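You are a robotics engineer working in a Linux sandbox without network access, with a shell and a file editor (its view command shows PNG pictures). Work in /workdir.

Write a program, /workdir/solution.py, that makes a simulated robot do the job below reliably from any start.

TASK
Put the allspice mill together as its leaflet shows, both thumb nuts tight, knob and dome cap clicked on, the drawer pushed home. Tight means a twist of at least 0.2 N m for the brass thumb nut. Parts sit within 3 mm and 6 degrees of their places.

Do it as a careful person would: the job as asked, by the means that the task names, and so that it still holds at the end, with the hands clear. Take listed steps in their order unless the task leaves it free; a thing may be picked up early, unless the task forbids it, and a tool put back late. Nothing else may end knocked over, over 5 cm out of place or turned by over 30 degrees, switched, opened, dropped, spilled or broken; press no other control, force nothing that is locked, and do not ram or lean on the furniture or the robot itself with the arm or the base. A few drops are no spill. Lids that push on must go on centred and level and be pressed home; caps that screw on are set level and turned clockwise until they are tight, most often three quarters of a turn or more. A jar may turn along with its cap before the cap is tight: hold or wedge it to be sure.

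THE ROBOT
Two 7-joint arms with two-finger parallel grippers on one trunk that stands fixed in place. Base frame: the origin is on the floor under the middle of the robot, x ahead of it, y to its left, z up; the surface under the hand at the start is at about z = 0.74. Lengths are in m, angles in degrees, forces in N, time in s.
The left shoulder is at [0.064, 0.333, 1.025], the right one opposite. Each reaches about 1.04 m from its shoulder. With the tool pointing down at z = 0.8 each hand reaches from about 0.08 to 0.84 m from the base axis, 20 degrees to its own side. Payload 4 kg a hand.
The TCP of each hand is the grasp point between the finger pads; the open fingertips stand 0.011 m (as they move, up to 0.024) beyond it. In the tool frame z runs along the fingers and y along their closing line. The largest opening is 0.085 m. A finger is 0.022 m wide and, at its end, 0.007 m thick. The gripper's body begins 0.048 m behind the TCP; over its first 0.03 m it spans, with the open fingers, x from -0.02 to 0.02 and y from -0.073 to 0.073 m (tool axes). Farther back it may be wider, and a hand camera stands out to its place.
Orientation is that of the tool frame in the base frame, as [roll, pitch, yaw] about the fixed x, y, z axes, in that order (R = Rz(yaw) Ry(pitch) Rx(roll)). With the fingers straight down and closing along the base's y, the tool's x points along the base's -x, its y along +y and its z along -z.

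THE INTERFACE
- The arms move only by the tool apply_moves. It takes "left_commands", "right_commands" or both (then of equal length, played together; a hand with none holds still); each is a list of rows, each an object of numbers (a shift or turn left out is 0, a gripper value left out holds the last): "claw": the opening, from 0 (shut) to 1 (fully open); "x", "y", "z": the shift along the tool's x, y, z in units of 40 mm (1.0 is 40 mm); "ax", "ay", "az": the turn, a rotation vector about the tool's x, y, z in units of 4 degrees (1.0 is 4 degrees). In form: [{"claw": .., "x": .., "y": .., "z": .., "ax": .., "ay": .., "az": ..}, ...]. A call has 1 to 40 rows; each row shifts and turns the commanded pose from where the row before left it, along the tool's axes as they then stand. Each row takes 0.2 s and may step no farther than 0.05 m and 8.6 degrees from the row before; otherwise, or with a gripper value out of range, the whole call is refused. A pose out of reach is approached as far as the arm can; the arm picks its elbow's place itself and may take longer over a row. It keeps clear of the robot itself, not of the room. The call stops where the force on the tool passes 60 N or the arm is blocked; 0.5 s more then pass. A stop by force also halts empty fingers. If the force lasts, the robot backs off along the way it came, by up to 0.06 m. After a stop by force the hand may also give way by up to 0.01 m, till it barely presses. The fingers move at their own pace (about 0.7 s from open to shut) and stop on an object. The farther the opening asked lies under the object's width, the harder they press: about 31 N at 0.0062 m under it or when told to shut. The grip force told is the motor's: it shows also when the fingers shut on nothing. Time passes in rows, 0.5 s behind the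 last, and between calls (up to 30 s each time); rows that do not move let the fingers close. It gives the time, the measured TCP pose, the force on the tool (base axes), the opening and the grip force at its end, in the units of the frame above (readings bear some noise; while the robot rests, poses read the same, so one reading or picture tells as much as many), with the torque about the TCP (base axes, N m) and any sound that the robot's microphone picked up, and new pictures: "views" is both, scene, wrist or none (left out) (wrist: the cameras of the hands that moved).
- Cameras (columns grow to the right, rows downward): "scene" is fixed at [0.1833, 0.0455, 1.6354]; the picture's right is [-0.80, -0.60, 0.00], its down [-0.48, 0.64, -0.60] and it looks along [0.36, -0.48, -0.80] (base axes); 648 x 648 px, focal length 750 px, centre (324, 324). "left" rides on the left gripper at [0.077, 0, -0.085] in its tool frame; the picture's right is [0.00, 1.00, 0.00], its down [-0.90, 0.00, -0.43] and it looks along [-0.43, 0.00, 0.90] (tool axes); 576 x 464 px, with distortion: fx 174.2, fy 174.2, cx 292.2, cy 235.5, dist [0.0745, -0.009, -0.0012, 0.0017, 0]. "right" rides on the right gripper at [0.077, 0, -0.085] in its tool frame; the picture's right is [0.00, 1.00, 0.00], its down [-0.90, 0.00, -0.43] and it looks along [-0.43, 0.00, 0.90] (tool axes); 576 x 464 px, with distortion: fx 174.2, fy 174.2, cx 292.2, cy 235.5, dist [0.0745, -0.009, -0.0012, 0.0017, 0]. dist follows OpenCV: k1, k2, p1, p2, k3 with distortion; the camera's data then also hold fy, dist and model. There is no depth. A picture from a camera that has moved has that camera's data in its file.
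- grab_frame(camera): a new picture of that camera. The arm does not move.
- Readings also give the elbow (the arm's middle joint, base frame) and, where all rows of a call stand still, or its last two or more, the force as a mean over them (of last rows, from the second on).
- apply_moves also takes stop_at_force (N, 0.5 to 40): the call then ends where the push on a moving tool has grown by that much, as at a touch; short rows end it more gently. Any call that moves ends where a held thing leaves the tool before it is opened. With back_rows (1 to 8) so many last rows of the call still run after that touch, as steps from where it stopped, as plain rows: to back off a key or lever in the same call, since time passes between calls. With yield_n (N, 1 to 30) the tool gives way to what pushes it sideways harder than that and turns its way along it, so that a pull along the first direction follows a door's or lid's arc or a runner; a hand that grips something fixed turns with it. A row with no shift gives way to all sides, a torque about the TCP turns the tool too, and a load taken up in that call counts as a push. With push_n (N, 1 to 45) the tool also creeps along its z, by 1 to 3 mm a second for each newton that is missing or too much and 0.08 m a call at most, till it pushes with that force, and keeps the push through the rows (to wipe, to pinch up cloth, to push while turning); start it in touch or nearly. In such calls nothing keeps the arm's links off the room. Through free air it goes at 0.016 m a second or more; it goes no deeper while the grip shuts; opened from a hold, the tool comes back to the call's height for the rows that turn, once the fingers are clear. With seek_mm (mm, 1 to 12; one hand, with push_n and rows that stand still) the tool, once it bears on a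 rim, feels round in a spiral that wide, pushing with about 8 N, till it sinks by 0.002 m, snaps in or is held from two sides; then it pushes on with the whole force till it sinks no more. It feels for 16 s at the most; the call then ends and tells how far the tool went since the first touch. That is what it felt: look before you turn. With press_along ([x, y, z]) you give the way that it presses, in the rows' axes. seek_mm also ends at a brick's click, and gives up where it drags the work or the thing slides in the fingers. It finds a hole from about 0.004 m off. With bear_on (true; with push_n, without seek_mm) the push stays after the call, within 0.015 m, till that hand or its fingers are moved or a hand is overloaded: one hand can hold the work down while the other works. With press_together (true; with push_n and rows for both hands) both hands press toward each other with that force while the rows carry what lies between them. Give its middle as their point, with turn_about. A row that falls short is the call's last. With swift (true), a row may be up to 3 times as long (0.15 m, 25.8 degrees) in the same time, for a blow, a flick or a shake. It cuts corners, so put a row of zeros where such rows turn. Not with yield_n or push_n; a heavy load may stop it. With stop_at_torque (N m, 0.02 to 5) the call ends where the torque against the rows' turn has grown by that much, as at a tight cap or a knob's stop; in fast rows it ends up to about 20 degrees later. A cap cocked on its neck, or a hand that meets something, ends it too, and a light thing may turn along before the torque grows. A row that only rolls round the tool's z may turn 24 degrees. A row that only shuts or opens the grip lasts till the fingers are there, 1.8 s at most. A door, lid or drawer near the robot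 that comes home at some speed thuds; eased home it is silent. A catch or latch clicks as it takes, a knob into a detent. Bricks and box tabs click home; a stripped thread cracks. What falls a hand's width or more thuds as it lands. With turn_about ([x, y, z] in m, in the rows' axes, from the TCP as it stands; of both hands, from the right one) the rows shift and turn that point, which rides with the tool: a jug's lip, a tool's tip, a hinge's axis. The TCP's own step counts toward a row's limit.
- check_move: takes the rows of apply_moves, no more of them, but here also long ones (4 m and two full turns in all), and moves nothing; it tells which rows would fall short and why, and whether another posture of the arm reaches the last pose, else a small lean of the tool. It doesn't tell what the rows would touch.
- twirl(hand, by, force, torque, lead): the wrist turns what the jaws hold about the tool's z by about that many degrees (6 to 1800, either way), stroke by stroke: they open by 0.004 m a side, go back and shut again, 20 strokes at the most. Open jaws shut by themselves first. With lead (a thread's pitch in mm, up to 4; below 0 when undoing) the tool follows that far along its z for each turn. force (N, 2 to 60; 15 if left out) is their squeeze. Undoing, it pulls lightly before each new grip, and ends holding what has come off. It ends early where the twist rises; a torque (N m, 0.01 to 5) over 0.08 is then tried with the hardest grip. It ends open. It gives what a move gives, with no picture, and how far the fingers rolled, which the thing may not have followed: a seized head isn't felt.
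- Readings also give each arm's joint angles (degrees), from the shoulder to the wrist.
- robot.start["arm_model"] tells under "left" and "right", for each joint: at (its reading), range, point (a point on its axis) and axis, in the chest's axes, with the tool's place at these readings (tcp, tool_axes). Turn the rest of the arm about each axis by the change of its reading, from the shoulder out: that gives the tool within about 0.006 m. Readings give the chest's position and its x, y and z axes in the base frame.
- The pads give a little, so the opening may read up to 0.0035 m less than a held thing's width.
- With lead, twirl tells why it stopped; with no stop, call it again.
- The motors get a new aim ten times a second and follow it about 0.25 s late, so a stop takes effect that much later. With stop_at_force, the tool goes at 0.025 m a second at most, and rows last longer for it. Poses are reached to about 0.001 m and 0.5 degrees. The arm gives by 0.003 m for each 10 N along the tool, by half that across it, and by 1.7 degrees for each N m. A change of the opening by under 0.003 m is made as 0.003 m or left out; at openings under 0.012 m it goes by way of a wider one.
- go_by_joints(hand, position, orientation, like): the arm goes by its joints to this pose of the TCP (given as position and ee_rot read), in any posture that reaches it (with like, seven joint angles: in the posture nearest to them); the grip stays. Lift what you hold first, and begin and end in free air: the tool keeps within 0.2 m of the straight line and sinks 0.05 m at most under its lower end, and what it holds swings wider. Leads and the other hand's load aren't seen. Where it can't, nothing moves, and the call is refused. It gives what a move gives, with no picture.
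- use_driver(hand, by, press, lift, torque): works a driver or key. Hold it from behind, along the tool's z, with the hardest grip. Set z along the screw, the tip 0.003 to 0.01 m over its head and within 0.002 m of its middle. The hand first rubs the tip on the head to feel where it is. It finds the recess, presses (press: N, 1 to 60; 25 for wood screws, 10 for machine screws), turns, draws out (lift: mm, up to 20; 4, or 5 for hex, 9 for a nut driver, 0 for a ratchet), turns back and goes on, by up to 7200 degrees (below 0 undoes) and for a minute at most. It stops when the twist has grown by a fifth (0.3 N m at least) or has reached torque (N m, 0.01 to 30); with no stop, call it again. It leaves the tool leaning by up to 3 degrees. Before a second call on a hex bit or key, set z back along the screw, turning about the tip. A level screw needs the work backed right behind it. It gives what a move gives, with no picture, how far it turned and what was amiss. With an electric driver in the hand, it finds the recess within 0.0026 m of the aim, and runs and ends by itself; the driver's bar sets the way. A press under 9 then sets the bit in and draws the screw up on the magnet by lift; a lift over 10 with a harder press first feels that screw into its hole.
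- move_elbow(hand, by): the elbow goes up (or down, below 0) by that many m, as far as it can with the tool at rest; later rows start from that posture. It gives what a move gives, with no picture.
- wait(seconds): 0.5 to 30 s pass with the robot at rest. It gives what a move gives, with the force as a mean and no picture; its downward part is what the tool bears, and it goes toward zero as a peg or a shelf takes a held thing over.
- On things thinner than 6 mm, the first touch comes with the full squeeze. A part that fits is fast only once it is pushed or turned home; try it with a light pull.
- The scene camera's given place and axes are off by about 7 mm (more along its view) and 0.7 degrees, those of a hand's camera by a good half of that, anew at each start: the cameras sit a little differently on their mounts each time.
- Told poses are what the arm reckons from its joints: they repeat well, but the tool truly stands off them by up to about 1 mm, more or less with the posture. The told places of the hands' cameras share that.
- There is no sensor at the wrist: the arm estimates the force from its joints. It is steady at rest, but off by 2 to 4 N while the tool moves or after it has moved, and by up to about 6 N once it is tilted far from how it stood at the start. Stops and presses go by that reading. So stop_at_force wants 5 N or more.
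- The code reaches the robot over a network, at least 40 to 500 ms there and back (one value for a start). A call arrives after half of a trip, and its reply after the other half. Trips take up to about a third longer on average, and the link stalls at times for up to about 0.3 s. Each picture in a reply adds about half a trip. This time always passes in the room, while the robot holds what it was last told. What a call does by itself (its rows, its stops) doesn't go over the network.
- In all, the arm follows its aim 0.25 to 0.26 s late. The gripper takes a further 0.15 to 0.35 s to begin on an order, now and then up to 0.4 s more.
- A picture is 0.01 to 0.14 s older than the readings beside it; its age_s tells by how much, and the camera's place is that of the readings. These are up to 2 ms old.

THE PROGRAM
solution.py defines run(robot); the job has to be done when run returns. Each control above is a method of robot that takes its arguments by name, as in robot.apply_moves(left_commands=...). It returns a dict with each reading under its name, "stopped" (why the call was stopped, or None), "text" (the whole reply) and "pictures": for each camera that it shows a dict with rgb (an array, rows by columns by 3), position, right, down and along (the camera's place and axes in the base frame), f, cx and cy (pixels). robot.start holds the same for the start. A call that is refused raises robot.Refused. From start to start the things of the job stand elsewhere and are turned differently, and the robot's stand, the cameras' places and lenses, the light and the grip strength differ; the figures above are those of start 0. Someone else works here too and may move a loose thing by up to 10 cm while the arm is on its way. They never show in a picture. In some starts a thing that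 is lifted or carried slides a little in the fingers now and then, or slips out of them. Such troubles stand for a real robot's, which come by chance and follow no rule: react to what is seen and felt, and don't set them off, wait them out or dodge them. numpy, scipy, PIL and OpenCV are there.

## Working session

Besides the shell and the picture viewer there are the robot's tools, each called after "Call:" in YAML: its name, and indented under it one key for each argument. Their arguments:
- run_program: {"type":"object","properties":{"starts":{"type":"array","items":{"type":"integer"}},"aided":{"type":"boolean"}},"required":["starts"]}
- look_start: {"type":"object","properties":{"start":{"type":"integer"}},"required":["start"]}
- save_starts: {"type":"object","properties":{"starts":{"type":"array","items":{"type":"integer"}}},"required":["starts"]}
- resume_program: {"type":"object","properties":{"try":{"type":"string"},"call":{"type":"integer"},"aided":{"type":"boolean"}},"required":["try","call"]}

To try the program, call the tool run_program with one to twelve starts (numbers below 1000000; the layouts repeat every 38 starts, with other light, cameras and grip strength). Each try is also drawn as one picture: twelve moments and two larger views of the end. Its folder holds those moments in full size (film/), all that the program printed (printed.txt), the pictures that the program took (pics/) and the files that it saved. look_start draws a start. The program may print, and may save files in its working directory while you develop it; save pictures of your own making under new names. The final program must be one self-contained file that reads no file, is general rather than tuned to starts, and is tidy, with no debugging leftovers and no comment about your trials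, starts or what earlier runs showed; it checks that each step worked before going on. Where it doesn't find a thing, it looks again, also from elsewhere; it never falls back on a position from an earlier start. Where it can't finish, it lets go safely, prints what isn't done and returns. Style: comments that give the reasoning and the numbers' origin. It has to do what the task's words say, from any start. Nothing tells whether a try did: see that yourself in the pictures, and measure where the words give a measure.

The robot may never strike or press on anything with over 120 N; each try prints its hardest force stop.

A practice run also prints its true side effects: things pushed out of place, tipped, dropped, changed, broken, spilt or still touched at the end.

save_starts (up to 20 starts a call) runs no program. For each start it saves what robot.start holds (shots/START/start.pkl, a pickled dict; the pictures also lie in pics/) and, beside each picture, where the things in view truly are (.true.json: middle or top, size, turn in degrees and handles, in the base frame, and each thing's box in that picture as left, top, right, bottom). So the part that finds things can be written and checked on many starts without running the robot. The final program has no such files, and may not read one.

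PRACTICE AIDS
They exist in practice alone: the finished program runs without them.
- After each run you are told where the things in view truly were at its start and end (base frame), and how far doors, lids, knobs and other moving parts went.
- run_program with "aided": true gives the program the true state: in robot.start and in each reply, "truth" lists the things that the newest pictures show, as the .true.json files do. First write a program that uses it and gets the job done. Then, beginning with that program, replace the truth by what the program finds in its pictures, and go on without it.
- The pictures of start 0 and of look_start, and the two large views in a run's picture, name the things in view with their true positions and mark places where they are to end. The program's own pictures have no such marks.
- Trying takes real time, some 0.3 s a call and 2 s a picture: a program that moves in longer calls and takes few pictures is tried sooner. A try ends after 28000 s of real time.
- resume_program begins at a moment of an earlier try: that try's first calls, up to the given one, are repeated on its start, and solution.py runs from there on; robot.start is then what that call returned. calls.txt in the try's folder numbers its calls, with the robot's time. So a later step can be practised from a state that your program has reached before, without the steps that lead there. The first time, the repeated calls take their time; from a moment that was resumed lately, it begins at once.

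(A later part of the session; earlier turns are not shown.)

```bash
cd /workdir && cat src/g_recognise.py src/h_grips.py src/i_bench.py
```

```text
# ---------------------------------------------------------------------------
# Telling the parts apart
# ---------------------------------------------------------------------------

TABLE = 740.0  # its stated height; the box's pictures give it more closely

# foot: above the table, where the part is laid out; levels: heights of its clearest edges; period: the turn after
# which it looks the same (0 if round); least: the merit under which a match is taken for something else (lower for
# parts with thin or faint edges); tints: as `tint` gives them, for brass also with the light mirrored in it.
Look = collections.namedtuple('Look', 'foot levels period least tints')
LOOKS = dict(
    box=Look(0, (67.5,), 180, 0.42, [(-0.70, 0.14, 0.05)]),
    burr=Look(0, (20,), 0, 0.38, [(-0.57, -0.01, 0.03)]),
    spindle=Look(5, (11,), 0, 0.24, [(-0.31, -0.01, 0.07)]),
    hopper=Look(0, (46,), 0, 0.42, [(-0.96, 0.38, -0.30)]),
    bridge=Look(23, (7.7,), 180, 0.55, [(-0.64, -0.17, 0.28)]),
    nut=Look(0, (13.7,), 0, 0.53, [(-0.17, 0.10, -0.58), (0.1, 0.0, -0.3), (0.3, -0.15, 0.05)]),
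    bush=Look(0, (20,), 0, 0.43, [(-0.26, 0.12, -0.53), (0.0, 0.0, -0.3)]),
    ring=Look(0, (13.7,), 0, 0.45, [(-0.81, 0.66, 0.10)]),
    crank=Look(0, (4.5, 13.7), 360, 0.34, [(-0.05, -0.09, 0.18)]),
    cap=Look(0, (13.7,), 0, 0.52, [(-1.07, -0.05, 0.13)]),
    knob=Look(0, (20,), 0, 0.55, [(-0.75, 0.16, 0.01)]),
    drawer=Look(0, (39,), 180, 0.40, [(-0.75, 0.15, -0.14)]),
)
TINT_SPREAD = np.array([0.2, 0.06, 0.12])
BORED = 'nut', 'bush', 'ring', 'crank'  # they show a dark hole from above


def hole_mark(views, name, T):
    """How much darker the middle of a part's top is than the rest; a hole gives 0.5 or more."""
    shape = SHAPES[name]
    r, z = (7, 13.7) if name == 'crank' else (0.72 * shape.radius, shape.height + 0.1)
    return contrast(views, shape, T, [(r, 0, z), (-r, 0, z), (0, r, z), (0, -r, z)], [(0, 0, z)])


def recognise(views, name, T, reach=3.0, hidden_by=()):
    """Fit a part near T. Gives how surely it is that part, from its edges, colour and marks, and its pose."""
    shape, look = SHAPES[name], LOOKS[name]
    outlines = best_outlines(views, shape, T, hidden_by)
    T, merit = fit_upright(outlines, T, reach, 4 if look.period else 0)
    if not merit:
        return 0.0, T
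    merit -= min(0.03 * np.mean(((tint(outlines, T) - look.tints) / TINT_SPREAD) ** 2, axis=1).min(), 0.4)
    seen_in = [o.view for o in outlines]
    if name in (*BORED, 'cap', 'knob') and (hole := hole_mark(seen_in, name, T)) is not None:
        merit -= np.clip(0.45 - hole if name in BORED else hole - 0.3, 0, 0.3)
    if name == 'drawer':  # its brass knob is yellower than what lies to either side of it
        knob = contrast(seen_in, shape, T, [(x, -45, 31.5) for x in (-3, 0, 3)], [(x, -45, 31) for x in around(20)], 1)
        merit -= np.clip(0.3 - (knob or 0), 0, 0.3)
    return merit, T


def opening_mark(views, T):
    """How much darker the middle of the box's -y wall is than its sides: over 0.1 at the opening, about 0 at the back."""
    walls, middle = ([(x, -57.8, z) for x in xs for z in (18, 26)] for xs in ((-48, -38, 38, 48), (-12, 0, 12)))
    mark = contrast(views, SHAPES['box'], T, walls, middle)
    return 0.08 if mark is None else mark


def lug_turn(views, T):
    """The burr's pose, turned to its two small lugs: they are less yellow than the table on either side of them."""
    a, marks = np.radians(np.arange(360)), np.zeros(360)
    tops = np.array([np.c_[r * np.cos(a), r * np.sin(a), 6.2 + 0 * a] for r in (21.5, 22.8)])
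    for outline in best_outlines(views, SHAPES['burr'], T, count=6):
        view = outline.view
        uv = view.project(apply(T, tops))
        yellow = (np.log(sample(view.rgb.astype(np.float32), uv) + 25) @ CHANNELS[1]).mean(axis=0)
        yellow = ndimage.uniform_filter1d(yellow, 9, mode='wrap')
        hidden = Shape(cylinder(20.7, 0, 20.5)).hides(tops[0], apply(inv(T), view.camera[:3, 3]))
        hidden = ndimage.maximum_filter1d(hidden | (sample(view.free, uv, cv2.INTER_NEAREST)[0] == 0), 29, mode='wrap')
        left, right = (np.roll(yellow, side) - yellow for side in around(14))  # a lug is 16 degrees wide
        marks += (np.minimum(left, right) + np.abs(left - right) / 4) * ~hidden / outline.scale ** 2
    return T @ flat(yaw=wrap(np.argmax(ndimage.gaussian_filter1d(marks[:180] + marks[180:], 2, mode='wrap')), 180))


def sightings(plan, name, table):
    """Places in the plan where the part may be, with their merits, the likeliest first."""
    look, found = LOOKS[name], []
    count = 3 if name in ('box', 'hopper', 'bridge', 'drawer') else 10  # little else looks like the large parts
    for _, T in plan.candidates(SHAPES[name], table + look.foot, look.levels, look.period, count):
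        found.append(recognise(plan.views, name, T))
        if name == 'drawer':  # its rim looks the same from either end
            found.append(recognise(plan.views, name, T @ flat(0, 20.5, 0, 180), 6))
    return sorted((f for f in found if f[0] >= look.least), key=lambda f: -f[0])


def stereo_points(a, b, table, known):
    """Points above the table, from two views that were taken side by side at the same height.

    Laid on the table's plane, the two pictures differ only by a shift along the line between the cameras,
    and the shift grows with a point's height."""
    eye, other = a.camera[:3, 3], b.camera[:3, 3]
    frame = flat(eye[0], eye[1], table, np.degrees(np.arctan2(*(other - eye)[1::-1])))
    xs, ys = np.meshgrid(np.arange(-560, 480, CELL), np.arange(-480, 480, CELL))
    ground = apply(frame, np.dstack([xs, ys, 0 * xs]))
    pictures, free = [], []
    for view in (a, b):
        uv = view.project(ground)
        pictures.append(np.uint8(np.log(sample(view.rgb, uv) + 25.0) * 100 - 320))
        mask = view.free.copy()
        for points in known:  # with 4 pixels around them
            hull = cv2.convexHull(view.project(points).astype(np.int32))
            cv2.polylines(cv2.fillConvexPoly(mask, hull, 0), [hull], True, 0, 9)
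        free.append(sample(mask, uv, cv2.INTER_NEAREST) * (apply(inv(view.camera), ground)[..., 2] > 100))
    # 92 cells of shift are a height of about 220 mm.
    matcher = cv2.StereoSGBM_create(-4, 96, 5, P1=300, P2=2400, disp12MaxDiff=1, preFilterCap=31,
                                    uniquenessRatio=15, speckleWindowSize=60, speckleRange=2)
    shift = matcher.compute(*pictures) / 16
    sharp = np.abs(cv2.Scharr(pictures[0], cv2.CV_32F, 1, 0, scale=1 / 32)).max(axis=2) > 4  # more than wood grain
    j, i = np.nonzero((shift > 1) & sharp & (free[0] > 0))
    both = free[1][j, (i - shift[j, i]).astype(int)] > 0
    ground, shift = ground[j[both], i[both]], shift[j[both], i[both]] * CELL
    return ground + (shift / (shift + norm(other - eye)))[:, None] * (eye - ground)


def relief(views, table, known=()):
    """The tops of all that stands on the table, one point for each 5 mm square; `known` are things to leave out."""
    clouds = [stereo_points(a, b, table, known) for a, b in zip(views, views[1:]) if 60 < apart(a.camera, b.camera) < 130]
    low, high = np.array([*BENCH, (table + 8, table + 240)]).T + [(50, -50, 0), (50, 150, 0)]
    votes = np.zeros(np.int32((high - low) / 5) + 1, np.uint8)
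    for points in clouds:
        votes[tuple(np.int32((points[((points > low) & (points < high)).all(axis=1)] - low) / 5).T)] += 1
    # A mismatch is a small patch, or is seen in one pair only: keep the larger ones in which several pairs agree.
    patches, count = ndimage.label(votes, np.ones((3, 3, 3)))
    size, agreed = (np.bincount(patches[votes > n], minlength=count + 1) for n in (0, 1))
    real = (size >= 40) & (agreed >= 3)
    tops = (real[patches] * (np.arange(votes.shape[2]) + 1)).max(axis=2)
    i, j = np.nonzero(tops)
    return low + 5 * np.c_[i + 0.5, j + 0.5, tops[i, j] - 0.5]


# ---------------------------------------------------------------------------
# Choosing how to hold a part
# ---------------------------------------------------------------------------

# width: between the pads; tip: the fingertips' height above the part's foot; floor: the least height of their
# corners, to clear what the part is set into; closing: the tool's yaw on the part (None: any); at: where on it.
Grip = collections.namedtuple('Grip', 'width tip floor closing at tilts',
                              defaults=(1.5, None, (0, 0), (0, -10, 10, -20, 20, -30, 30, -40)))
GRIPS = dict(
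    box=Grip(48, 66.5, tilts=(0,)),  # by its collar, which is so low that the fingertips must rest on the top
    burr=Grip(40, 9, 8.5, 0),  # between the lugs, above the collar
    spindle=Grip(8, 70),
    hopper=Grip(56.5, 40),  # so high that the palm stays clear of the spindle's top
    bridge=Grip(24, 1.5, 1.5, 0),
    nut=Grip(26, 3),
    bush=Grip(19, 9.5, 9.5),
    ring=Grip(34, 2),
    crank=Grip(20, 2, 1.5, 0),  # by its hub
    cap=Grip(17.5, 4),
    knob=Grip(25, 9),
    drawer=Grip(57.5, 14, 1.5, 90, (0, -30.3)),  # by the ends of its front
)
GAP = 8  # between each open finger and the part
HOVER = 55  # above a grip: the open fingers then clear the tallest loose part, and the camera sees it from near
WRIST = (Block((40, 100), around(20), (-115, -76)),  # the camera, the housing above it, a plug and the wrist itself
         Block((30, 80), around(46), (-175, -125)), Block((-53, 0), around(20), (-135, -85)), cylinder(45, -330, -70))


class Part:
    def __init__(self, name, T):
        self.name, self.shape, self.grip = name, SHAPES[name], GRIPS[name]
        self.T = self.home = T  # where it is, and where it can be put back
        self.lost = False
        self.rims = np.vstack([s.edges(1e4 * UP, 4.0)[:, :3] for s in self.shape.solids] + [self.shape.points])

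    @property
    def points(self):
        return apply(self.T, self.rims)


def grip_pose(grip, yaw, tilt):
    """The tool's pose in the frame of a part that it holds."""
    # A tilted finger touches the part near its lower corner, which must stay above the floor.
    touch = (5 * np.sign(tilt), 0, fingertip(grip.width))
    height = max(grip.tip, grip.floor + 6 * abs(np.sin(np.radians(tilt))))
    return tool_pose((*grip.at, height), yaw, tilt) @ pose(np.negative(touch))


def crowding(T, width, points, lifts=(0, 20, 45, 80)):
    """A cost for how near the hand comes to these points when it is lowered to T; under 1 is comfortable."""
    points = points[norm(points[:, :2] - T[:2, 3] + 60 * T[:2, 2]) < 150]
    if not len(points):
        return 0.0
    local = apply(inv(T), np.vstack([points - lift * UP for lift in lifts]))
    gaps = np.array([solid.distance(local).min() for solid in (*gripper_blocks(width), *WRIST)])
    return float(np.sum(np.clip(1 - gaps / 12, 0, None) ** 2 / 4 + np.clip(-gaps, 0, None)))


# ---------------------------------------------------------------------------
# What stands where, and moving about above it
# ---------------------------------------------------------------------------

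LOOKOUT = 250  # above the table: the camera sees half of the bench, and the fingers clear the mill and the signs


class Trouble(Exception):
    """A step didn't work, but may when it is tried again."""


class Bench:
    def __init__(self, hand):
        self.hand = hand
        self.table, self.stand, self.clutter = TABLE, None, np.zeros((0, 3))
        self.box, self.placed, self.loose = None, [], []
        self.held, self.hold = None, None  # the part in the hand, and its pose in the tool's frame
        self.sweeps = 0

    @property
    def parts(self):
        return [p for p in (self.box, *self.placed, *self.loose) if p]

    def obstacles(self, *without):
        return np.vstack([self.clutter] + [p.points for p in self.parts if p not in without])

    def travel(self, goal, width=None, look=True):
        """Go up, across at a height that clears all near the way, and down to the goal."""
        hand, yaw = self.hand, self.hand.yaw_at(goal)
        if apart(hand.T, goal) < 12 and abs(wrap(yaw - hand.yaw)) < 10:
            poses = between(hand.T, hand.within_reach(goal))
        else:
            points, way = self.obstacles(self.held), (goal - hand.T)[:2, 3]
            off = points[:, :2] - hand.T[:2, 3]
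            off -= np.clip(off @ way / max(way @ way, 1), 0, 1)[:, None] * way
            hanging = 30 if self.held is None else max(hand.T[2, 3] - apply(hand.T @ self.hold, self.held.rims)[:, 2].min(), 30)
            height = points[norm(off) < 115, 2].max(initial=self.table) + hanging + 15  # the camera stands out by 100
            up, over = (moved(T, max(height - T[2, 3], 0) * UP) for T in (hand.T, goal))
            poses = [hand.T]
            for start_yaw, end, end_yaw in ((hand.yaw, up, hand.yaw), (hand.yaw, over, yaw), (yaw, goal, yaw)):
                poses += hand.swing(poses[-1], start_yaw, end, end_yaw)
                poses.append(poses[-1])  # a row's pause, or the arm would cut the corner
            poses = poses[1:-1]
        arrived = hand.follow(poses, width, look)
        self.check_hold()
        if not arrived:
            raise Trouble(f'the arm stopped on its way ({hand.stopped})')

    def check_hold(self):
        """The pads give by up to 3.5 mm; a narrower opening means that the part is gone."""
        if self.held and (self.hand.width < self.held.grip.width - 5 or 'left the tool' in str(self.hand.stopped)):
            part, self.held = self.held, None
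            part.T, part.lost = self.hand.T @ self.hold, True
            raise Trouble(f'the {part.name} slipped out of the fingers')

    def look_from(self, T):
        self.travel(self.hand.within_reach(T), OPEN)
        return self.hand.view()

    def look_round(self, place, back):
        """Three pictures from a place, with the camera to three sides of it."""
        middle = self.hand.middle_yaw(pose(place))
        return [self.look_from(tool_pose(place, middle + turn) @ flat(back)) for turn in (-100, 0, 100)]

    def sweep(self):
        """Pictures of the whole bench, about 90 mm apart: along a near line, and back along an arc at full reach.

        Every other time the camera is on the hand's other side, so that it sees what was hidden before."""
        height, yaw, stops = self.table + LOOKOUT, 90 + self.sweeps % 2 * 180, []
        self.sweeps += 1
        for y in np.linspace(-90, -720, 8):
            stops.append(tool_pose((420, y, height), yaw))
        for bearing in np.linspace(-30, 26, 8):
            stops.append(tool_pose(apply(flat(*self.hand.shoulder[:2], height, bearing), (655, 0, 0)), yaw + bearing))
        return [self.look_from(T) for T in stops]

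    def survey(self):
        """Find the box, the loose parts and whatever else stands about."""
        views = self.sweep()
        if not self.box:
            self.use_mount(mount_of(finger_sight(views)[1]), views)
        self.clutter = relief(views, self.table)
        if self.placed:
            self.find_mill(views)
        else:
            self.find_box(views)
        plan, self.loose = Plan(views), []
        found = [(merit, name, T) for name in LOOKS if self.lacks(name) for merit, T in sightings(plan, name, self.table)]
        for _, name, T in sorted(found, key=lambda f: -f[0]):  # where two parts claim a thing, the surer one gets it
            if self.lacks(name) and self.is_free(T):
                self.loose.append(Part(name, lug_turn(views, T) if name == 'burr' else T))
        self.clutter = relief(views, self.table, [p.points for p in self.parts])
        self.find_stand()

    def find_stand(self):
        """Stereo misses the stand's long sides, so the two parts on it have to tell where it is."""
        bridge, spindle = (next((p for p in self.loose if p.name == name), None) for name in ('bridge', 'spindle'))
        if self.stand is None and bridge and spindle:
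            self.stand = max(bridge.T, bridge.T @ flat(yaw=180), key=lambda T: (inv(T) @ spindle.T)[1, 3])
        if self.stand is not None:
            self.clutter = np.vstack([self.clutter, apply(self.stand, STAND.edges(1e4 * UP, 5)[:, :3])])
            if spindle:  # its square is too small to be seen from afar, but is laid out square to the stand
                spindle.T = spindle.home = flat(*spindle.T[:3, 3], yaw_of(self.stand))

    def lacks(self, name):
        return sum(p.name == name for p in self.parts) < 1 + (name == 'nut')

    def find_box(self, views):
        """Find the bare box, and measure the camera's mount on it. Adds three near pictures to the views."""
        boxes = sightings(Plan(views), 'box', self.table)
        if not boxes:
            raise Trouble("the mill's box wasn't found")
        B = boxes[0][1]
        close = self.look_round(apply(B, (0, 0, 185)), 10)
        B = fit_upright(best_outlines(close, SHAPES['box'], B), B, 5, 2)[0]
        B = max(B, B @ flat(yaw=180), key=lambda T: opening_mark(views + close, T))
        mount, B = calibrate(views + close, close + [o.view for o in best_outlines(views, SHAPES['box'], B)], B)
        views += close
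        self.use_mount(mount, views)
        self.table, self.box = B[2, 3], Part('box', B)

    def find_mill(self, views):
        """Find the box with the parts on it: where it was, unless it matches clearly better elsewhere."""
        def match(B, bonus=0.0):
            on_it = [(p.shape, B @ inv(self.box.T) @ p.T) for p in self.placed]
            B, merit = fit_upright(best_outlines(views, SHAPES['box'], B, on_it), B, 5, 4)
            return merit + bonus, B

        others = [max(T, T @ flat(yaw=180), key=lambda B: opening_mark(views, B))
                  for _, T in Plan(views).candidates(SHAPES['box'], self.table, LOOKS['box'].levels, 180, 3)]
        self.shift_mill(max(match(self.box.T, 0.1), *map(match, others), key=lambda m: m[0])[1])

    def shift_mill(self, B):
        change = B @ inv(self.box.T)
        for part in (self.box, *self.placed):
            part.T = change @ part.T

    def use_mount(self, mount, views):
        self.hand.mount = mount
        for view in views:
            view.mount = mount

    def is_free(self, T, *without):
        """Whether no known part takes up this place."""
        return all(p.shape.distance(apply(inv(p.T), T[:3, 3] + 3 * UP)) > 3 and apart(p.T, T) > 12
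                   for p in self.parts if p not in without)

    def spot(self, part, view):
        """Measure a part's place in a near picture; tells whether it is still there."""
        merit, T = recognise([view], part.name, part.T, 9)
        if merit < LOOKS[part.name].least:
            return False
        T = recognise([view], part.name, T, 1)[1]
        part.T = part.home = lug_turn([view], T) if part.name == 'burr' else T
        return True

    def search(self, part):
        """Look near by for a part that isn't where it was."""
        place, foot = part.T[:2, 3], LOOKS[part.name].foot
        views = self.look_round((*place, self.table + 220), -20)
        plan = Plan(views, [(c - 170, c + 170) for c in place])
        for table in {self.table, self.table - foot}:  # on the stand, or off it
            for _, T in sightings(plan, part.name, table):
                if self.is_free(T, part):
                    if part.name == 'spindle':
                        T = flat(*T[:3, 3], yaw_of(part.home))
                    part.T = part.home = lug_turn(views, T) if part.name == 'burr' else T
                    part.lost = False
                    return
        raise Trouble(f"the {part.name} isn't where it was")
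```

```bash
cd /workdir && cat src/j_handling.py
```

```text
# ---------------------------------------------------------------------------
# Handling parts
# ---------------------------------------------------------------------------

class Handling(Bench):
    def choose_grip(self, part, goals, cost_at_goal):
        """The tool's pose on the part that suits best, both where the part lies and at one of the goals."""
        grip, best = part.grip, (np.inf, None)
        points = np.vstack([self.obstacles(part), part.points[part.rims[:, 2] > grip.tip + 40]])
        yaws = range(0, 360, 15) if grip.closing is None else (grip.closing, grip.closing + 180)
        for tilt in grip.tilts:
            if (lean := abs(tilt) / 10) > best[0]:
                break
            known = {}
            for yaw in yaws:
                G = grip_pose(grip, yaw, tilt)
                cost = lean + self.hand.strain(part.T @ G, HOVER) + crowding(part.T @ G, grip.width + 2 * GAP, points)
                keys = [round(yaw_of(inv(goals[0]) @ goal) + yaw) % 360 for goal in goals]
                known.update({key: cost_at_goal(goal @ G) for key, goal in zip(keys, goals) if key not in known})
                cost += min(known[key] for key in keys)
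                if cost < best[0]:
                    best = cost, G
        return best[1]

    def take(self, part, goals, cost_at_goal):
        """Look at the part from just above, until it is where it was thought to be; then grip it."""
        hand, width = self.hand, part.grip.width
        for _ in range(5):
            if part.lost:
                self.search(part)
            G, thought = self.choose_grip(part, goals, cost_at_goal), part.T
            self.travel(moved(part.T @ G, HOVER * UP), width + 2 * GAP)
            part.lost = not self.spot(part, hand.view())
            if not part.lost and apart(thought, part.T) < 5 and abs(yaw_of(inv(thought) @ part.T)) < 10:
                break
        else:
            raise Trouble(f"the {part.name} couldn't be made out")
        goal = part.T @ G
        if self.lower(moved(goal, 15 * UP)):
            self.lower(goal)
        if norm((hand.T - goal)[:3, 3]) < 2.5:
            hand.grip(width - 10)  # 6 mm under the width gives the full squeeze
            if -4.5 < hand.width - width < 2:
                # The pads centre the part and square it up; along them it stays as it stood.
                off = inv(hand.T) @ goal
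                keeps_turn = part.grip.closing is None or part.name == 'burr'
                self.held = part
                self.hold = self.first_hold = pose(off[:3, 3] * (1, 0, 1), turn_of(off) * (0, 1, keeps_turn)) @ inv(G)
                return
        self.let_go(width)
        raise Trouble(f"the {part.name} wasn't gripped")

    def lower(self, goal, force=6, way=-UP):
        """Line up with the goal, then go to it gently along `way`. Tells whether nothing was met.

        The estimated force drifts, so a stop only counts if the hand gets no farther on a second try."""
        hand = self.hand
        for attempt in range(4):
            left = (goal - hand.T)[:3, 3] @ way
            start = moved(goal, -max(left - 1, 0) * way) if attempt == 0 else hand.T
            poses = between(hand.T, start, 4) + between(start, moved(start, ((goal - start)[:3, 3] @ way) * way), 4)
            arrived = hand.follow(poses, stop_at_force=force)
            self.check_hold()
            if arrived:
                return True
            if hand.stopped == 'out of reach':
                raise Trouble("the arm doesn't reach")
            if not 1.5 < (goal - hand.T)[:3, 3] @ way < left - 1.5:
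                break
        return False

    def sink(self, seat, rims, slack, seek=3, way=-UP):
        """Bring the held part to within `slack` of the seat, feeling for the hole wherever it bears on a rim."""
        hand, goal = self.hand, seat @ inv(self.hold)

        def left():
            return (goal - hand.T)[:3, 3] @ way

        hand.go(moved(goal, -min(rims[0] + 12, left()) * way))
        # Halts just before each rim show how far the arm has strayed, which the next leg takes out.
        for before_seat in (*np.add(rims, 3), -1.5):
            if before_seat < left() - 1 and not self.lower(moved(goal, -before_seat * way), way=way):
                break
        for _ in range(3):
            if (before := left()) <= slack:
                break
            hand.stay(3, push_n=9, seek_mm=seek, press_along=(way @ hand.T[:3, :3]).tolist())
            self.check_hold()
            if left() > before - 1:
                break
        return left() <= slack

    def rise(self, by, **options):
        hand = self.hand
        return hand.follow(hand.swing(hand.T, hand.yaw, moved(hand.T, by * UP), hand.yaw), **options)

    def let_go(self, width, rise=HOVER):
        self.held = None
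        self.hand.grip(width + 2 * GAP)
        self.rise(rise, look=True)

    def fit_hold(self, views):
        """The held part's pose as it was gripped, its best pose if it slid, and how much better that one matches.

        Between flat pads it can only slide along them and turn about the line of the squeeze."""
        part, pads = self.held, flat(z=fingertip(self.held.grip.width) - 5)
        fingers = [(Shape(*gripper_blocks(part.grip.width)), flat())]

        def outlines(T):
            return [Outline(view.in_tool_frame(), part.shape, T, fingers, held=True) for view in views]

        kept, match = fit(outlines(self.first_hold), self.first_hold, (0.5, 0.2, 0.15, 0.2, 0.5, 0), frame=pads)
        lower = moved(self.first_hold, -4 * self.hand.T[2, :3])  # it slides down rather than up
        slid = fit(outlines(lower), lower, (1, 0.2, 5, 0.2, 5, 0), (3, 0, 7, 0, 12, 0), pads)[0]
        slid, other = fit(outlines(slid), slid, (1, 0.2, 3, 0.2, 3, 0), frame=pads)
        return kept, slid, other - match

    def measure_hold(self, view):
        """See how the part sits in the hand. What lies behind it can mimic a slide, so a slide has to show twice."""
        hand = self.hand
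        kept, slid, gain = self.fit_hold([view])
        if gain > 0.05:
            here = hand.T
            self.travel(moved(here, (-30, 0, 25)))
            kept, slid, gain = self.fit_hold([view, hand.view()])
            self.travel(here, look=False)
        self.hold = slid if gain > 0.07 else kept

    def put_back(self):
        """Set the held part down where it was taken from."""
        part = self.held
        turns = (0,) if LOOKS[part.name].period or part.name in ('burr', 'spindle') else range(0, 360, 30)
        home = min((part.home @ flat(yaw=yaw) for yaw in turns), key=lambda T: self.hand.strain(T @ inv(self.hold)))
        self.travel(moved(home @ inv(self.hold), HOVER * UP))
        self.measure_hold(self.hand.view())
        self.sink(home, (7,), 3)
        part.T = home
        self.let_go(part.grip.width)
```

```bash
cd /workdir && cat src/k_job.py; cat tmp/dbg.py
```

```text
# ---------------------------------------------------------------------------
# The job
# ---------------------------------------------------------------------------

# The leaflet's steps. place: of the part's foot in the box's frame; period: the turn after which it fits again;
# rims: how far before its place it has to pass a rim, a pin or a stud; slack: how near it must get by a gentle push;
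# on: the part that shows where it has to go; way: in which it goes in; sight: how far before the first rim the hand
# stops to look, so that the camera sees past the held part.
Step = collections.namedtuple('Step', 'name place period rims slack on way sight', defaults=(1.5, None, (0, 0, -1), 25))
STEPS = (
    Step('burr', (0, 0, 68), 180, (7,)),
    Step('spindle', (0, 0, 57), 90, (31, 11)),
    Step('hopper', (0, 0, 68), 15, (107, 7), 3),
    Step('bridge', (0, 0, 114), 180, (61, 19), 2),
    Step('nut', (POST, 0, 128), 15, (5,), 3),
    Step('nut', (-POST, 0, 128), 15, (5,), 3),
    Step('bush', (0, 0, 114), 15, (61, 8), 2, 'bridge'),
    Step('ring', (0, 0, 134), 15, (41,), 2, 'bush'),
    Step('crank', (0, 0, 149.7), 360, (25,), 2, 'ring'),
    Step('knob', (PIN, 0, 154.5), 15, (14,), 5, 'crank'),  # before the cap, which pressing the knob would lever off
    Step('cap', (0, 0, 164), 15, (11,), 5, 'crank'),
    Step('drawer', (0, -56, 12.7), 360, (67, 56), 5, None, (0, 1, 0), 3),  # as far as the fingers can take it
)
THREAD = 6  # a nut drops onto its stud this far above the bridge, and has to be turned the rest of the way
TIGHT = 0.35  # N m: the 0.2 asked for, and a margin for the arm's rough sense of torque
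DRAWER_HOME = flat(0, -31, 12)
DRAWER_KNOB = flat(0, -52.3, 22)  # its tip, in the drawer's frame


def box_room(poses, points):
    """How near the box's square base comes to the points in any of these poses."""
    return min(np.abs(apply(inv(T), points)[:, :2]).max(axis=1).min(initial=np.inf) for T in poses) - 70


def dragged(B, handle, shift):
    """The box's poses as it is dragged by a point on its x axis. It trails, its friction acting 66 mm from its middle."""
    way, steps = [B], int(norm(shift) / 10) + 1
    for _ in range(steps):
        turn = np.degrees(shift / steps @ way[-1][:2, 1] * handle / (handle ** 2 + 66 ** 2))
        way.append(moved(way[-1] @ flat(handle, yaw=turn) @ flat(-handle), (*shift / steps, 0)))
    return way


class Job(Handling):
    def __init__(self, robot):
        super().__init__(Hand(robot))
        self.mill_rims = np.vstack([Part('box', flat()).points] + [Part(s.name, flat(*s.place)).points for s in STEPS[:-1]])

    def seats(self, step):
        return [self.box.T @ flat(*step.place, yaw) for yaw in range(0, 360, step.period)]

    def seat_cost(self, step, tool, points, B=None):
        """The cost of setting a part into its place with the tool at this pose."""
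        B, width = self.box.T if B is None else B, GRIPS[step.name].width + GAP
        start = moved(tool, -(step.rims[0] + step.sight) * B[:3, :3] @ step.way)
        if step.name == 'drawer':
            return sum(self.hand.strain(T, 40) + crowding(T, width, points) for T in (start, tool))
        return max(self.hand.strain(start), self.hand.strain(tool)) + crowding(tool, width, points)

    # --- The box's place

    def workable(self, B, margin=0):
        """Whether the upright hand reaches all over a box that stands at B, with room in front for the drawer."""
        tops = [(0, 0, 245), (POST, 0, 215), (-POST, 0, 215), (PIN, 0, 215)]  # the tool's highest working places
        if min(self.hand.spare(tool_pose(place, 0)) for place in apply(B, tops)) < margin:
            return False
        x, y, _ = apply(inv(B), self.clutter).T
        if np.any((np.abs(x) < 42 + margin) & (-185 - margin < y) & (y < -70)):
            return False
        step, points = STEPS[-1], np.vstack([self.clutter, apply(B, self.mill_rims)])
        tools = (B @ flat(*step.place) @ grip_pose(GRIPS['drawer'], yaw, tilt) for tilt in (0, -20, -30) for yaw in (90, 270))
        return any(self.seat_cost(step, tool, points, B) < 2 - margin / 10 for tool in tools)

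    def box_way(self, handle):
        """The easiest drag that brings the box to a workable place, and the loose parts that are in its way."""
        B, room = self.box.T, 15 if handle else 5  # dragged by a post, it turns by a less sure amount
        light = [p for p in self.loose if p.T[2, 3] < self.table + 2]
        fixed, best = self.obstacles(self.box, *light), (np.inf, [], [])
        fixed = fixed[norm(fixed[:, :2] - B[:2, 3]) < 400]
        for shift in sorted(grid((250, 10), (250, 10)), key=norm):
            if norm(shift) > best[0]:
                break
            way = dragged(B, handle, shift)
            if box_room(way, fixed) > min(room, box_room([B], fixed) - 3) and self.workable(way[-1], 10):
                crowd = [p for p in light if box_room(way, p.points) < room or box_room(way[-1:], p.points) < room + 7]
                best = min(best, (norm(shift) + 40 * len(crowd), way, crowd), key=lambda b: b[0])
        return best[1:]

    def set_aside(self, part, way):
        """Move a loose part to the nearest open place off the box's way, among the other parts."""
        points, room = self.obstacles(part), part.shape.radius + 40
        laid_out = cv2.convexHull(np.float32([p.T[:2, 3] for p in self.parts]))
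        for shift in sorted(grid((400, 20), (400, 20)), key=norm):
            T = moved(part.T, (*shift, 0))
            if (cv2.pointPolygonTest(laid_out, T[:2, 3].tolist(), True) > -50
                    and self.hand.spare(tool_pose(T[:3, 3] + 100 * UP, 0)) > 25
                    and min(box_room(way, T[None, :3, 3]), norm(points[:, :2] - T[:2, 3]).min()) > room):
                self.take(part, [T], self.hand.strain)
                part.home = T
                return self.put_back()

    def shift_box(self):
        """Drag the box to where it can be worked on: by its collar, or by a post if the collar is out of reach."""
        hand, box = self.hand, self.box
        for _ in range(3):
            if self.workable(box.T):
                return
            handle, box.grip = 0, GRIPS['box']
            if hand.spare(tool_pose(apply(box.T, (0, 0, 90 + HOVER)), 0)) < 0:
                handle = min(around(POST), key=lambda x: norm(apply(box.T, (x, 0, 0)) - hand.shoulder))
                box.grip = Grip(11.5, 90, at=(handle, 0))
            way, crowd = self.box_way(handle)
            if not way:
                return
            for part in crowd:
                self.set_aside(part, way)
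            shift = apply(way[-1], (handle, 0, 0)) - apply(way[0], (handle, 0, 0))
            self.take(box, [moved(way[0], shift)], lambda tool: hand.strain(tool, HOVER) + crowding(tool, 60, self.clutter))
            self.held, gripped = None, hand.T
            if apart(box.T, way[0]) < 5:
                hand.go(moved(gripped, shift), 5, stop_at_force=30)  # it slides at about 11 N
                box.T = dragged(box.T, handle, (hand.T - gripped)[:2, 3])[-1]
            self.let_go(box.grip.width)
            views = self.look_round(apply(box.T, (0, 0, 185)), 10)
            box.T, match = fit_upright(best_outlines(views, box.shape, box.T), box.T, 25, 20 if handle else 4)
            if match < LOOKS['box'].least:
                raise Trouble("the box isn't where it was dragged to")

    # --- Looking at the mill

    def in_the_way(self, view, *without):
        """The shapes that may hide something on the mill."""
        shapes = [(p.shape, p.T) for p in (self.box, *self.placed) if p not in without]
        return shapes + ([(self.held.shape, view.tool @ self.hold)] if self.held else [])

    def outline(self, view, part):
        return [Outline(view, part.shape, part.T, self.in_the_way(view, part))]

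    def measure_box(self, view):
        """Measure the box anew from the posture in which the arm is about to work, so that the arm's errors cancel."""
        B, match = fit_upright(self.outline(view, self.box), self.box.T, 5, 2)
        if match > 0.45:
            self.shift_mill(B)
        return match

    def measure_part(self, part, view):
        """Measure a part on the mill: all have some play, and the crank sags by 5 degrees until the cap holds it."""
        if part.name == 'crank':
            T, match = fit(self.outline(view, part), part.T, (1, 1, 0.3, 0, 3, 4), (2, 2, 0, 0, 6, 6))
        else:
            T, match = fit_upright(self.outline(view, part), part.T, 2)
        if match > 0.3:
            part.T = T
        return match

    def seat_offset(self, step, view):
        """How far the pin or hole that a part has to meet stands off its place."""
        if step.on is None:
            return np.zeros(3)
        part, rim = next(p for p in self.placed if p.name == step.on), np.add(step.place, (0, 0, step.rims[0]))
        if step.name != 'knob':  # the held knob hides most of the crank, which was measured just before
            self.measure_part(part, view)
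        beneath = next(s.place for s in STEPS if s.name == step.on)
        return (apply(part.T, rim - beneath) - apply(self.box.T, rim)) * (1, 1, step.name == 'knob')

    # --- Setting a part in

    def aim(self, step):
        """Bring the held part before its place, and measure both there. Gives the place."""
        hand, points = self.hand, self.obstacles(self.held)
        for _ in range(3):
            tools = [T @ inv(self.hold) for T in self.seats(step)]
            index = np.argmin([self.seat_cost(step, T, points) + abs(hand.yaw_at(T) - hand.yaw) / 900 for T in tools])
            self.travel(moved(tools[index], -(step.rims[0] + step.sight) * self.box.T[:3, :3] @ step.way))
            view = hand.view()
            self.measure_hold(view)
            if self.measure_box(view) < 0.25 and step.name != 'drawer':
                raise Trouble("the box isn't where it was")
            seat = moved(self.seats(step)[index], self.seat_offset(step, view))
            change = inv(tools[index]) @ seat @ inv(self.hold)
            if norm(change[:3, 3]) < 12 and norm(turn_of(change)) < 5:
                break
        return seat

    def set_in(self, step):
        hand, part = self.hand, self.held
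        for seek in (3, 4, 5):
            seat, way, hand.heard = self.aim(step), self.box.T[:3, :3] @ step.way, ''
            if self.sink(seat, step.rims, step.slack, seek, way) or self.turn_in(step, seat):
                if step.name not in ('knob', 'cap') or self.snap():
                    return seat
            hand.go(moved(hand.T, -((hand.T @ self.hold - seat)[:3, 3] @ way + step.rims[0] + 3) * way), 10)
        raise Trouble(f"the {part.name} doesn't go into its place")

    def turn_in(self, step, seat):
        """Turn a keyed part to and fro under a light push, so that it drops into its slots or onto its square."""
        hand, sweep = self.hand, dict(burr=12, crank=48).get(step.name)
        if not sweep or (hand.T @ self.hold - seat)[2, 3] > 16:
            return False
        for turn in (*[sweep / 4] * 4, *[-sweep / 4] * 8):
            axis = flat(*(hand.T @ self.hold)[:3, 3])
            poses = [axis @ flat(yaw=turn * k / 4) @ inv(axis) @ hand.T for k in (1, 2, 3, 4)]
            hand.follow(poses, push_n=5, press_along=(-hand.T[2, :3]).tolist())
            self.check_hold()
            if (hand.T @ self.hold - seat)[2, 3] < 4:
                break
        height = (hand.T @ self.hold - seat)[2, 3]
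        hand.follow(between(hand.T, moved(seat @ inv(self.hold), (height + (height > 4)) * UP), turn_step=3))
        return height < 4 and self.sink(seat, (0,), step.slack)

    def snap(self):
        """Push the knob or the cap over its pin until it clicks."""
        hand = self.hand
        for force in (15, 22, 30):
            if 'snap' not in hand.heard:
                hand.go(moved(hand.T, -12 * UP), 1.5, stop_at_force=force)
                self.check_hold()
        return 'snap' in hand.heard

    def place(self, step):
        hand = self.hand
        near = sorted((p for p in self.loose if p.name == step.name), key=lambda p: apart(p.T, self.seats(step)[0]))
        if not near:
            raise Trouble(f"the {step.name} wasn't found")
        part, points = near[0], self.obstacles(near[0])
        self.take(part, self.seats(step), lambda tool: self.seat_cost(step, tool, points))
        part.T = self.set_in(step)
        self.loose.remove(part)
        self.placed.append(part)
        if step.name == 'bridge':  # the crank's weight will lean the spindle to +x, so use up the play the other way
            hand.go(moved(part.T @ inv(self.hold), -1.2 * self.box.T[:3, 0]))
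        if step.name in ('knob', 'cap'):  # pressing has shoved the crank and the spindle aside: draw them back
            off = (self.seats(step)[0] - hand.T @ self.hold)[:3, 3]
            hand.go(moved(hand.T, (*off[:2], 3 if step.name == 'knob' else 1)), 1.5, stop_at_force=15)
        self.let_go(part.grip.width, 50 if step.name == 'drawer' else max(step.rims[0], 40))
        view = hand.view()
        self.measure_box(view)
        self.measure_part(part, view)

    def screw_down(self, step):
        """Turn a nut until the twist rises, and until a fresh grip turns it no farther."""
        hand, nut = self.hand, self.placed[-1]
        points, lowest = self.obstacles(nut), self.seats(step)[0][2, 3] - THREAD + nut.grip.tip + fingertip(nut.grip.width)
        tool = min((T @ grip_pose(nut.grip, 0, 0) for T in self.seats(step)),
                   key=lambda T: self.seat_cost(step, T, points) + abs(hand.yaw_at(T) - hand.yaw) / 900)
        self.travel(moved(tool, 40 * UP), nut.grip.width + 1.5 * GAP)
        self.measure_box(hand.view())
        place = self.seats(step)[0][:2, 3]
        self.lower(tool_pose((*place, tool[2, 3]), hand.yaw))
        stops = 0
        for _ in range(8):  # a call makes about two of the six turns
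            hand.go(tool_pose((*place, max(hand.T[2, 3], lowest)), hand.yaw), 10)
            hand.note(hand.robot.twirl(hand='right', by=1800, force=20, torque=TIGHT, lead=1))
            stops = stops + 1 if 'twist' in str(hand.stopped) else 0
            if stops == 2:
                break
        nut.T = moved(self.seats(step)[0], -THREAD * UP)
        self.let_go(nut.grip.width, 40)
        if stops < 2:
            raise Trouble("a thumb nut doesn't get tight")

    def push_home(self):
        """Push the drawer's knob with the side of the shut fingertips, until the drawer goes no farther."""
        hand, drawer, inward = self.hand, self.placed[-1], self.box.T[:3, 1]
        points, knob = self.obstacles(drawer), self.box.T @ DRAWER_HOME @ DRAWER_KNOB
        # The fingertips' corners are rounded by 3 mm; the one that leads meets the knob just under its middle.
        tools = [knob @ tool_pose((0, -3, -3), yaw, tilt) @ pose((-side * 8, 0, 3 - fingertip(0)))
                 for tilt in GRIPS['drawer'].tilts for yaw, side in ((90, -1), (270, 1))]
        tool = min(tools, key=lambda T: abs(tool_angles(T)[1]) / 20 + abs(hand.yaw_at(T) - hand.yaw) / 180
                   + sum(hand.strain(P, 45) + crowding(P, 0, points) for P in (T, moved(T, -40 * inward))))
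        behind = moved(tool, -40 * inward)
        self.travel(moved(behind, 45 * UP), 0, look=False)
        free = self.lower(behind) and self.lower(moved(tool, 6 * inward), 8, inward)
        short = (tool - hand.T)[:3, 3] @ inward
        hand.go(moved(hand.T, -25 * inward))
        self.rise(60)
        if free or abs(short) > 2.5:
            raise Trouble("the drawer isn't home")
        drawer.T = self.box.T @ DRAWER_HOME

    def attempt(self, action, *arguments):
        """Try something a few times, each time with an empty hand, and from the third on after a new survey."""
        for tried in range(5):
            try:
                if self.held:
                    self.put_back()
                if tried >= 2 and action != self.survey:
                    self.survey()
                return action(*arguments)
            except Trouble:
                if tried == 4:
                    raise

    def run(self):
        left = read_pose(self.hand.robot.start, 'left')
        self.hand.robot.apply_moves(left_commands=rows_through(left, between(left, tool_pose((350, 300, 1120), 0))))
        self.attempt(self.survey)
        self.attempt(self.shift_box)
        self.work()

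    def work(self):
        for step in STEPS[len(self.placed):]:
            self.attempt(self.place, step)
            if step.name == 'nut':
                self.attempt(self.screw_down, step)
        self.attempt(self.push_home)


# ---- debugging aids, not part of the final program
import pickle, traceback, time as _time
np.set_printoptions(precision=2, suppress=True, linewidth=200)
_N={'walnut mill box':'box','ring burr':'burr','burr spindle':'spindle','copper hopper':'hopper','iron bridge':'bridge','brass bush':'bush','red grind ring':'ring','steel crank':'crank','catch drawer':'drawer','brass thumb nut':'nut','black dome cap':'cap','walnut crank knob':'knob'}
_LOG=open('log.txt','w'); _SHOTS=[]; _J=[None]
def P(*a):
    h=_J[0].hand
    print(f"{h.reply['clock']:.0f}", *a, file=_LOG, flush=True)
def V6(T): return np.r_[T[:3,3],turn_of(T)]
class Spy:
    def __init__(s,r): s.r=r; s.start=r.start; s.Refused=r.Refused; s.n=0
    def __getattr__(s,k):
        f=getattr(s.r,k)
        def g(**kw):
            rep=f(**kw); s.n+=1
            o={a:b for a,b in kw.items() if 'commands' not in a and a!='press_along'}
            rows=kw.get('right_commands') or []
            t=rep.get('text','')
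            extra=' | '.join(l for l in t.split('\n') if not l.startswith(('left_','right_','clock','chest','truth')) and l.strip() and 'pics/' not in l and 'joints allow' not in l)[:400].replace('the force on the tool changed by as much as was asked; the commanded pose now lies on the rows\' line, as far along as the tool got','FORCE').replace(' (right hand)','')
            print(f"    #{s.n} {rep.get('clock')} {k} n={len(rows)} {'claw=%.0f'%(rows[0]['claw']*85) if rows and 'claw' in rows[0] else ''} {o} ->", np.array(rep.get('right_position',[0]))*1000, rep.get('right_ee_rot'), 'F',rep.get('right_mean force',rep.get('right_ft_force')),'T',rep.get('right_wrist_torque'),'w',rep.get('right_width'),rep.get('right_grasp_force'),'J',np.round(rep.get('right_joint angles',[0])).astype(int),extra, file=_LOG, flush=True)
            if k=='twirl': print(rep['clock'],'twirl',rep.get('fingers rolled'),rep.get('strokes'),rep.get('stopped'),rep['right_position'][2],file=_LOG)
            if 'heard' in t: print(rep['clock'],[l for l in t.split('\n') if 'heard' in l],file=_LOG)
            return rep
        return g
def shot(tag,view,items):
    uvs=[]
    for shape,T,hid,held in items:
        o=Outline(view,shape,T,hid,held)
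        if len(o.points): uvs.append(o.draw(T)[0])
    if not uvs: return
    size=300; a=uvs[0]; lo=a.min(0)-14; hi=a.max(0)+14; c=(lo+hi)/2; S=size/(hi-lo).max()
    M=np.array([[S,0,size/2-c[0]*S],[0,S,size/2-c[1]*S]])
    im=cv2.warpAffine(view.rgb[...,::-1].copy(),M,(size,size),flags=cv2.INTER_CUBIC); im=(255*(im/255.)**0.7).astype(np.uint8)
    for uv,col in zip(uvs,((0,255,0),(255,0,255),(255,255,0))):
        for p in uv@M[:,:2].T+M[:,2]:
            if abs(p).max()<5000: cv2.circle(im,(int(round(p[0]*4)),int(round(p[1]*4))),3,col,-1,cv2.LINE_AA,2)
    cv2.putText(im,tag,(3,14),0,0.45,(255,255,255),1,cv2.LINE_AA)
    cv2.imwrite(f'z{len(_SHOTS):03d}_{tag.split()[0]}_{tag.split()[1]}.jpg',im,[1,92]); _SHOTS.append(tag)
def keep(tag,j,view,**more):
    d=dict(tag=tag,clock=j.hand.reply['clock'],view={k:(cv2.imencode('.png',v)[1] if k=='rgb' else v) for k,v in view.__dict__.items() if k not in('field','free')},parts=[(p.name,p.T,p in j.placed,p is j.held) for p in j.parts],hold=j.hold,truth=j.hand.reply.get('truth'),**more)
    pickle.dump(d,open('views.pkl','ab'))
def wrapm(cls,name):
    def deco(f):
        orig=getattr(cls,name); setattr(cls,name,lambda s,*a,**k:f(orig,s,*a,**k))
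    return deco
def true_of(j,part):
    c=[t for t in j.hand.reply.get('truth') or [] if _N.get(t['name'])==part.name]
    if not c: return ''
    t=min(c,key=lambda t:norm(np.array(t['centre'][:2])*1000-part.T[:2,3]))
    return f"truth {np.array(t['centre'])*1000} foot {t['foot_top_z'][0]*1000:.0f} yaw {t['yaw']} tilt {t['tilt']}"
def true_hold(j):
    part=j.held; c=[t for t in j.hand.reply.get('truth') or [] if _N.get(t['name'])==part.name]
    if not c: return ''
    T=j.hand.T@j.first_hold; mid=apply(T,(35.5*(part.name=='crank'),0,dict(spindle=58.8,crank=9.4,drawer=20).get(part.name,part.shape.height/2)))
    t=min(c,key=lambda t:norm(np.array(t['centre'])*1000-mid)); d=(np.array(t['centre'])*1000-mid)@j.hand.T[:3,:3]
    return f"TRUE {d.round(1)} tilt {t['tilt']} (thought {lean_of(T):.0f})"+(' SLID' if norm(d)>2.2 or abs(t['tilt']-lean_of(T))>2 else '')
@wrapm(Bench,'survey')
def _(o,j):
    o(j); P('mount',V6(inv(TOLD_MOUNT)@j.hand.mount),'table %.1f'%j.table,'bias',np.median(j.hand.biases,axis=0),'cpu %.0f'%_time.process_time())
    P(len(j.parts),' '.join(f'{p.name} {p.T[0,3]:.0f},{p.T[1,3]:.0f},{yaw_of(p.T):.0f};' for p in j.parts))
    if j.sweeps==1: dump(j,'bench.pkl')
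def dump(j,fn): pickle.dump(dict(parts=[(p.name,p.T) for p in j.parts],clutter=j.clutter,table=j.table,mount=j.hand.mount,start={k:v for k,v in j.hand.robot.start.items() if k!='pictures'}),open(fn,'wb'))
def state(j):
    d={k:v for k,v in j.__dict__.items() if k!='hand'}; ps=lambda p:p and (p.name,p.T,p.home,p.lost)
    d.update(box=ps(j.box),placed=[ps(p) for p in j.placed],loose=[ps(p) for p in j.loose],held=None,n=j.hand.robot.n,mount=j.hand.mount,biases=j.hand.biases[-9:])
    pickle.dump(d,open(f'state{j.hand.robot.n}.pkl','wb')); P('STATE at call',j.hand.robot.n,'placed',len(j.placed))
@wrapm(Job,'attempt')
def _(o,j,*a):
    if j.box: state(j)
    return o(j,*a)
@wrapm(Bench,'spot')
def _(o,j,part,view):
    keep('spot',j,view,name=part.name); T=part.T; r=o(j,part,view)
    m=recognise([view],part.name,part.T,1)[0]
    P('spot',part.name,r,'merit %.2f'%m,'moved',(part.T-T)[:2,3],'%.1f'%yaw_of(inv(T)@part.T),'tool yaw %.0f tilt %.0f'%(j.hand.yaw,j.hand.tilt),'' if r else true_of(j,part))
    shot(f'spot {part.name} {m:.2f}',view,[(part.shape,part.T,(),False)]); return r
@wrapm(Handling,'fit_hold')
def _(o,j,views):
    view=views[-1]; keep('hold',j,view,name=j.held.name,first=j.first_hold); k,s,g=o(j,views); pads=flat(z=fingertip(j.hand.width)-5)
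    f=lambda H:V6(inv(pads)@H@inv(j.first_hold)@pads)[[0,2,4]].round(1)
    P('hold',j.held.name,len(views),'kept',f(k),'slid',f(s),'gain %.2f'%g,'w %.1f'%j.hand.width,'yaw %.0f tilt %.0f'%(j.hand.yaw,j.hand.tilt),true_hold(j))
    hid=[(Shape(*gripper_blocks(j.held.grip.width)),view.tool)]
    shot(f'hold {j.held.name} {g:.2f}',view,[(j.held.shape,view.tool@H,hid,True) for H in ((k,s) if g>0.03 else (k,))]); return k,s,g
@wrapm(Job,'measure_box')
def _(o,j,view):
    B=j.box.T; m=o(j,view); P('box q %.2f'%m,(j.box.T-B)[:2,3],'%.2f'%yaw_of(inv(B)@j.box.T)); return m
@wrapm(Job,'measure_part')
def _(o,j,part,view):
    keep('check',j,view,name=part.name); m=o(j,part,view); P('part',part.name,'q %.2f'%m,V6(inv(j.box.T)@part.T).round(1),true_of(j,part))
    shot(f'part {part.name} {m:.2f}',view,[(part.shape,part.T,j.in_the_way(view,part),False)]); return m
@wrapm(Handling,'sink')
def _(o,j,seat,*a):
    n=j.hand.robot.n; r=o(j,seat,*a); P('sink',j.held.name,r,'calls',j.hand.robot.n-n,'off (box frame)',((j.hand.T@j.hold-seat)[:3,3]@j.box.T[:3,:3]).round(1)); return r
@wrapm(Job,'box_way')
def _(o,j,hd):
    t=_time.process_time(); w,c=o(j,hd); P('box way',hd,w and ((w[-1]-j.box.T)[:2,3],yaw_of(inv(j.box.T)@w[-1])),[p.name for p in c],'cpu %.1f'%(_time.process_time()-t)); return w,c
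_ti=Trouble.__init__
def _t(s,m): P('TROUBLE',m); _ti(s,m)
Trouble.__init__=_t
def run(robot):
    j=_J[0]=Job(Spy(robot))
    try: j.run()
    except Exception: traceback.print_exc(file=_LOG); print(traceback.format_exc()[-300:])
    P('end cpu %.0f'%_time.process_time()); _LOG.close()

def resumed(robot,folder,n):
    """A Job in the state that an earlier try had at call n."""
    b=pickle.load(open(f'/workdir/runs/{folder}/bench.pkl','rb')); spy=Spy(robot); spy.start={**b['start'],**robot.start}; spy.n=n
    j=_J[0]=Job(spy); d=pickle.load(open(f'/workdir/runs/{folder}/state{n}.pkl','rb'))
    def mk(t): p=Part(t[0],t[1]); p.home,p.lost=t[2:]; return p
    j.hand.mount,j.hand.biases=d.pop('mount'),d.pop('biases'); d.pop('mill_rims'); j.__dict__.update(d)
    j.box=mk(j.box); j.placed=[mk(t) for t in j.placed]; j.loose=[mk(t) for t in j.loose]; pickle.dump(b,open('bench.pkl','wb'))
    return j
```

```bash
cd /workdir && for s in 56 60 62 63 64 69 76 78 84 86 89 90; do echo "$s $(tail -1 runs/020_start$s/log.txt | cut -c1-100) | $(tail -1 runs/020_start$s/calls.txt | cut -c1-80)"; done; grep STATE runs/020_start89/log.txt; grep STATE runs/020_start78/log.txt | head -12; cat tools/lt.py
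```

```text
56 3058 end cpu 69 | 290 3057.7 s apply_moves
60 1807 end cpu 67 | 491 1806.9 s apply_moves
62 1005 end cpu 42 | 246 1005.4 s apply_moves
63 1276 end cpu 54 | 245 1275.6 s apply_moves
64 286 end cpu 56 | 96 286.0 s apply_moves
69 330 end cpu 56 | 108 330.1 s apply_moves
76 1354 end cpu 34 | 241 1353.5 s apply_moves
78 2911 end cpu 93 | 372 2911.0 s apply_moves
84 2085 end cpu 59 | 328 2085.2 s apply_moves
86 263 end cpu 56 | 86 262.9 s apply_moves
89 1197 end cpu 22 | 193 1197.1 s apply_moves
90 811 end cpu 21 | 195 811.1 s apply_moves
58 STATE at call 20 placed 0
58 STATE at call 20 placed 0
95 STATE at call 30 placed 1
116 STATE at call 41 placed 2
143 STATE at call 52 placed 3
172 STATE at call 64 placed 4
197 STATE at call 74 placed 5
644 STATE at call 92 placed 5
664 STATE at call 102 placed 6
996 STATE at call 116 placed 6
1025 STATE at call 127 placed 7
1050 STATE at call 137 placed 8
1077 STATE at call 147 placed 9
1108 STATE at call 160 placed 10
1138 STATE at call 174 placed 11
1178 STATE at call 187 placed 12
55 STATE at call 20 placed 0
55 STATE at call 20 placed 0
88 STATE at call 30 placed 1
112 STATE at call 41 placed 2
141 STATE at call 52 placed 3
172 STATE at call 66 placed 4
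193 STATE at call 76 placed 5
1611 STATE at call 214 placed 5
1630 STATE at call 224 placed 6
# lt.py folder t0 t1 [flags: j=joints, t=torque, n=no calls]: compact log between two clock times
import sys,re
f,t0,t1=sys.argv[1],float(sys.argv[2]),float(sys.argv[3]); fl=sys.argv[4] if len(sys.argv)>4 else ''
for l in open(f'/workdir/runs/{f}/log.txt'):
    m=re.match(r'\s*(#\d+ )?(\d+\.?\d*) ',l)
    if not m or not t0<=float(m[2])<=t1 or (m[1] and 'n' in fl) or "['heard" in l or 'STATE' in l: continue
    l=re.sub(r'\s+',' ',l.strip()).replace('apply_moves ','').replace("'",'').replace(', ',',').replace('[ ','[').replace('{views: wrist}','').replace('{}','').replace('stop_at_force: ','sf').replace('; the commanded pose is now the measured one','')
    if 'j' not in fl: l=re.sub(r' J \[.*?\]','',l)
    if 't' not in fl: l=re.sub(r' T \[.*?\]','',l)
    print(re.sub(r' +',' ',l)[:260])
```

```bash
cd /workdir && python3 tools/lt.py runs/020_start78 190 420 jt | cut -c1-260 | head -60
```

```text
Traceback (most recent call last):
  File "/workdir/tools/lt.py", line 4, in <module>
    for l in open(f'/workdir/runs/{f}/log.txt'):
             ~~~~^^^^^^^^^^^^^^^^^^^^^^^^^^^^^^
FileNotFoundError: [Errno 2] No such file or directory: '/workdir/runs/runs/020_start78/log.txt'
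```

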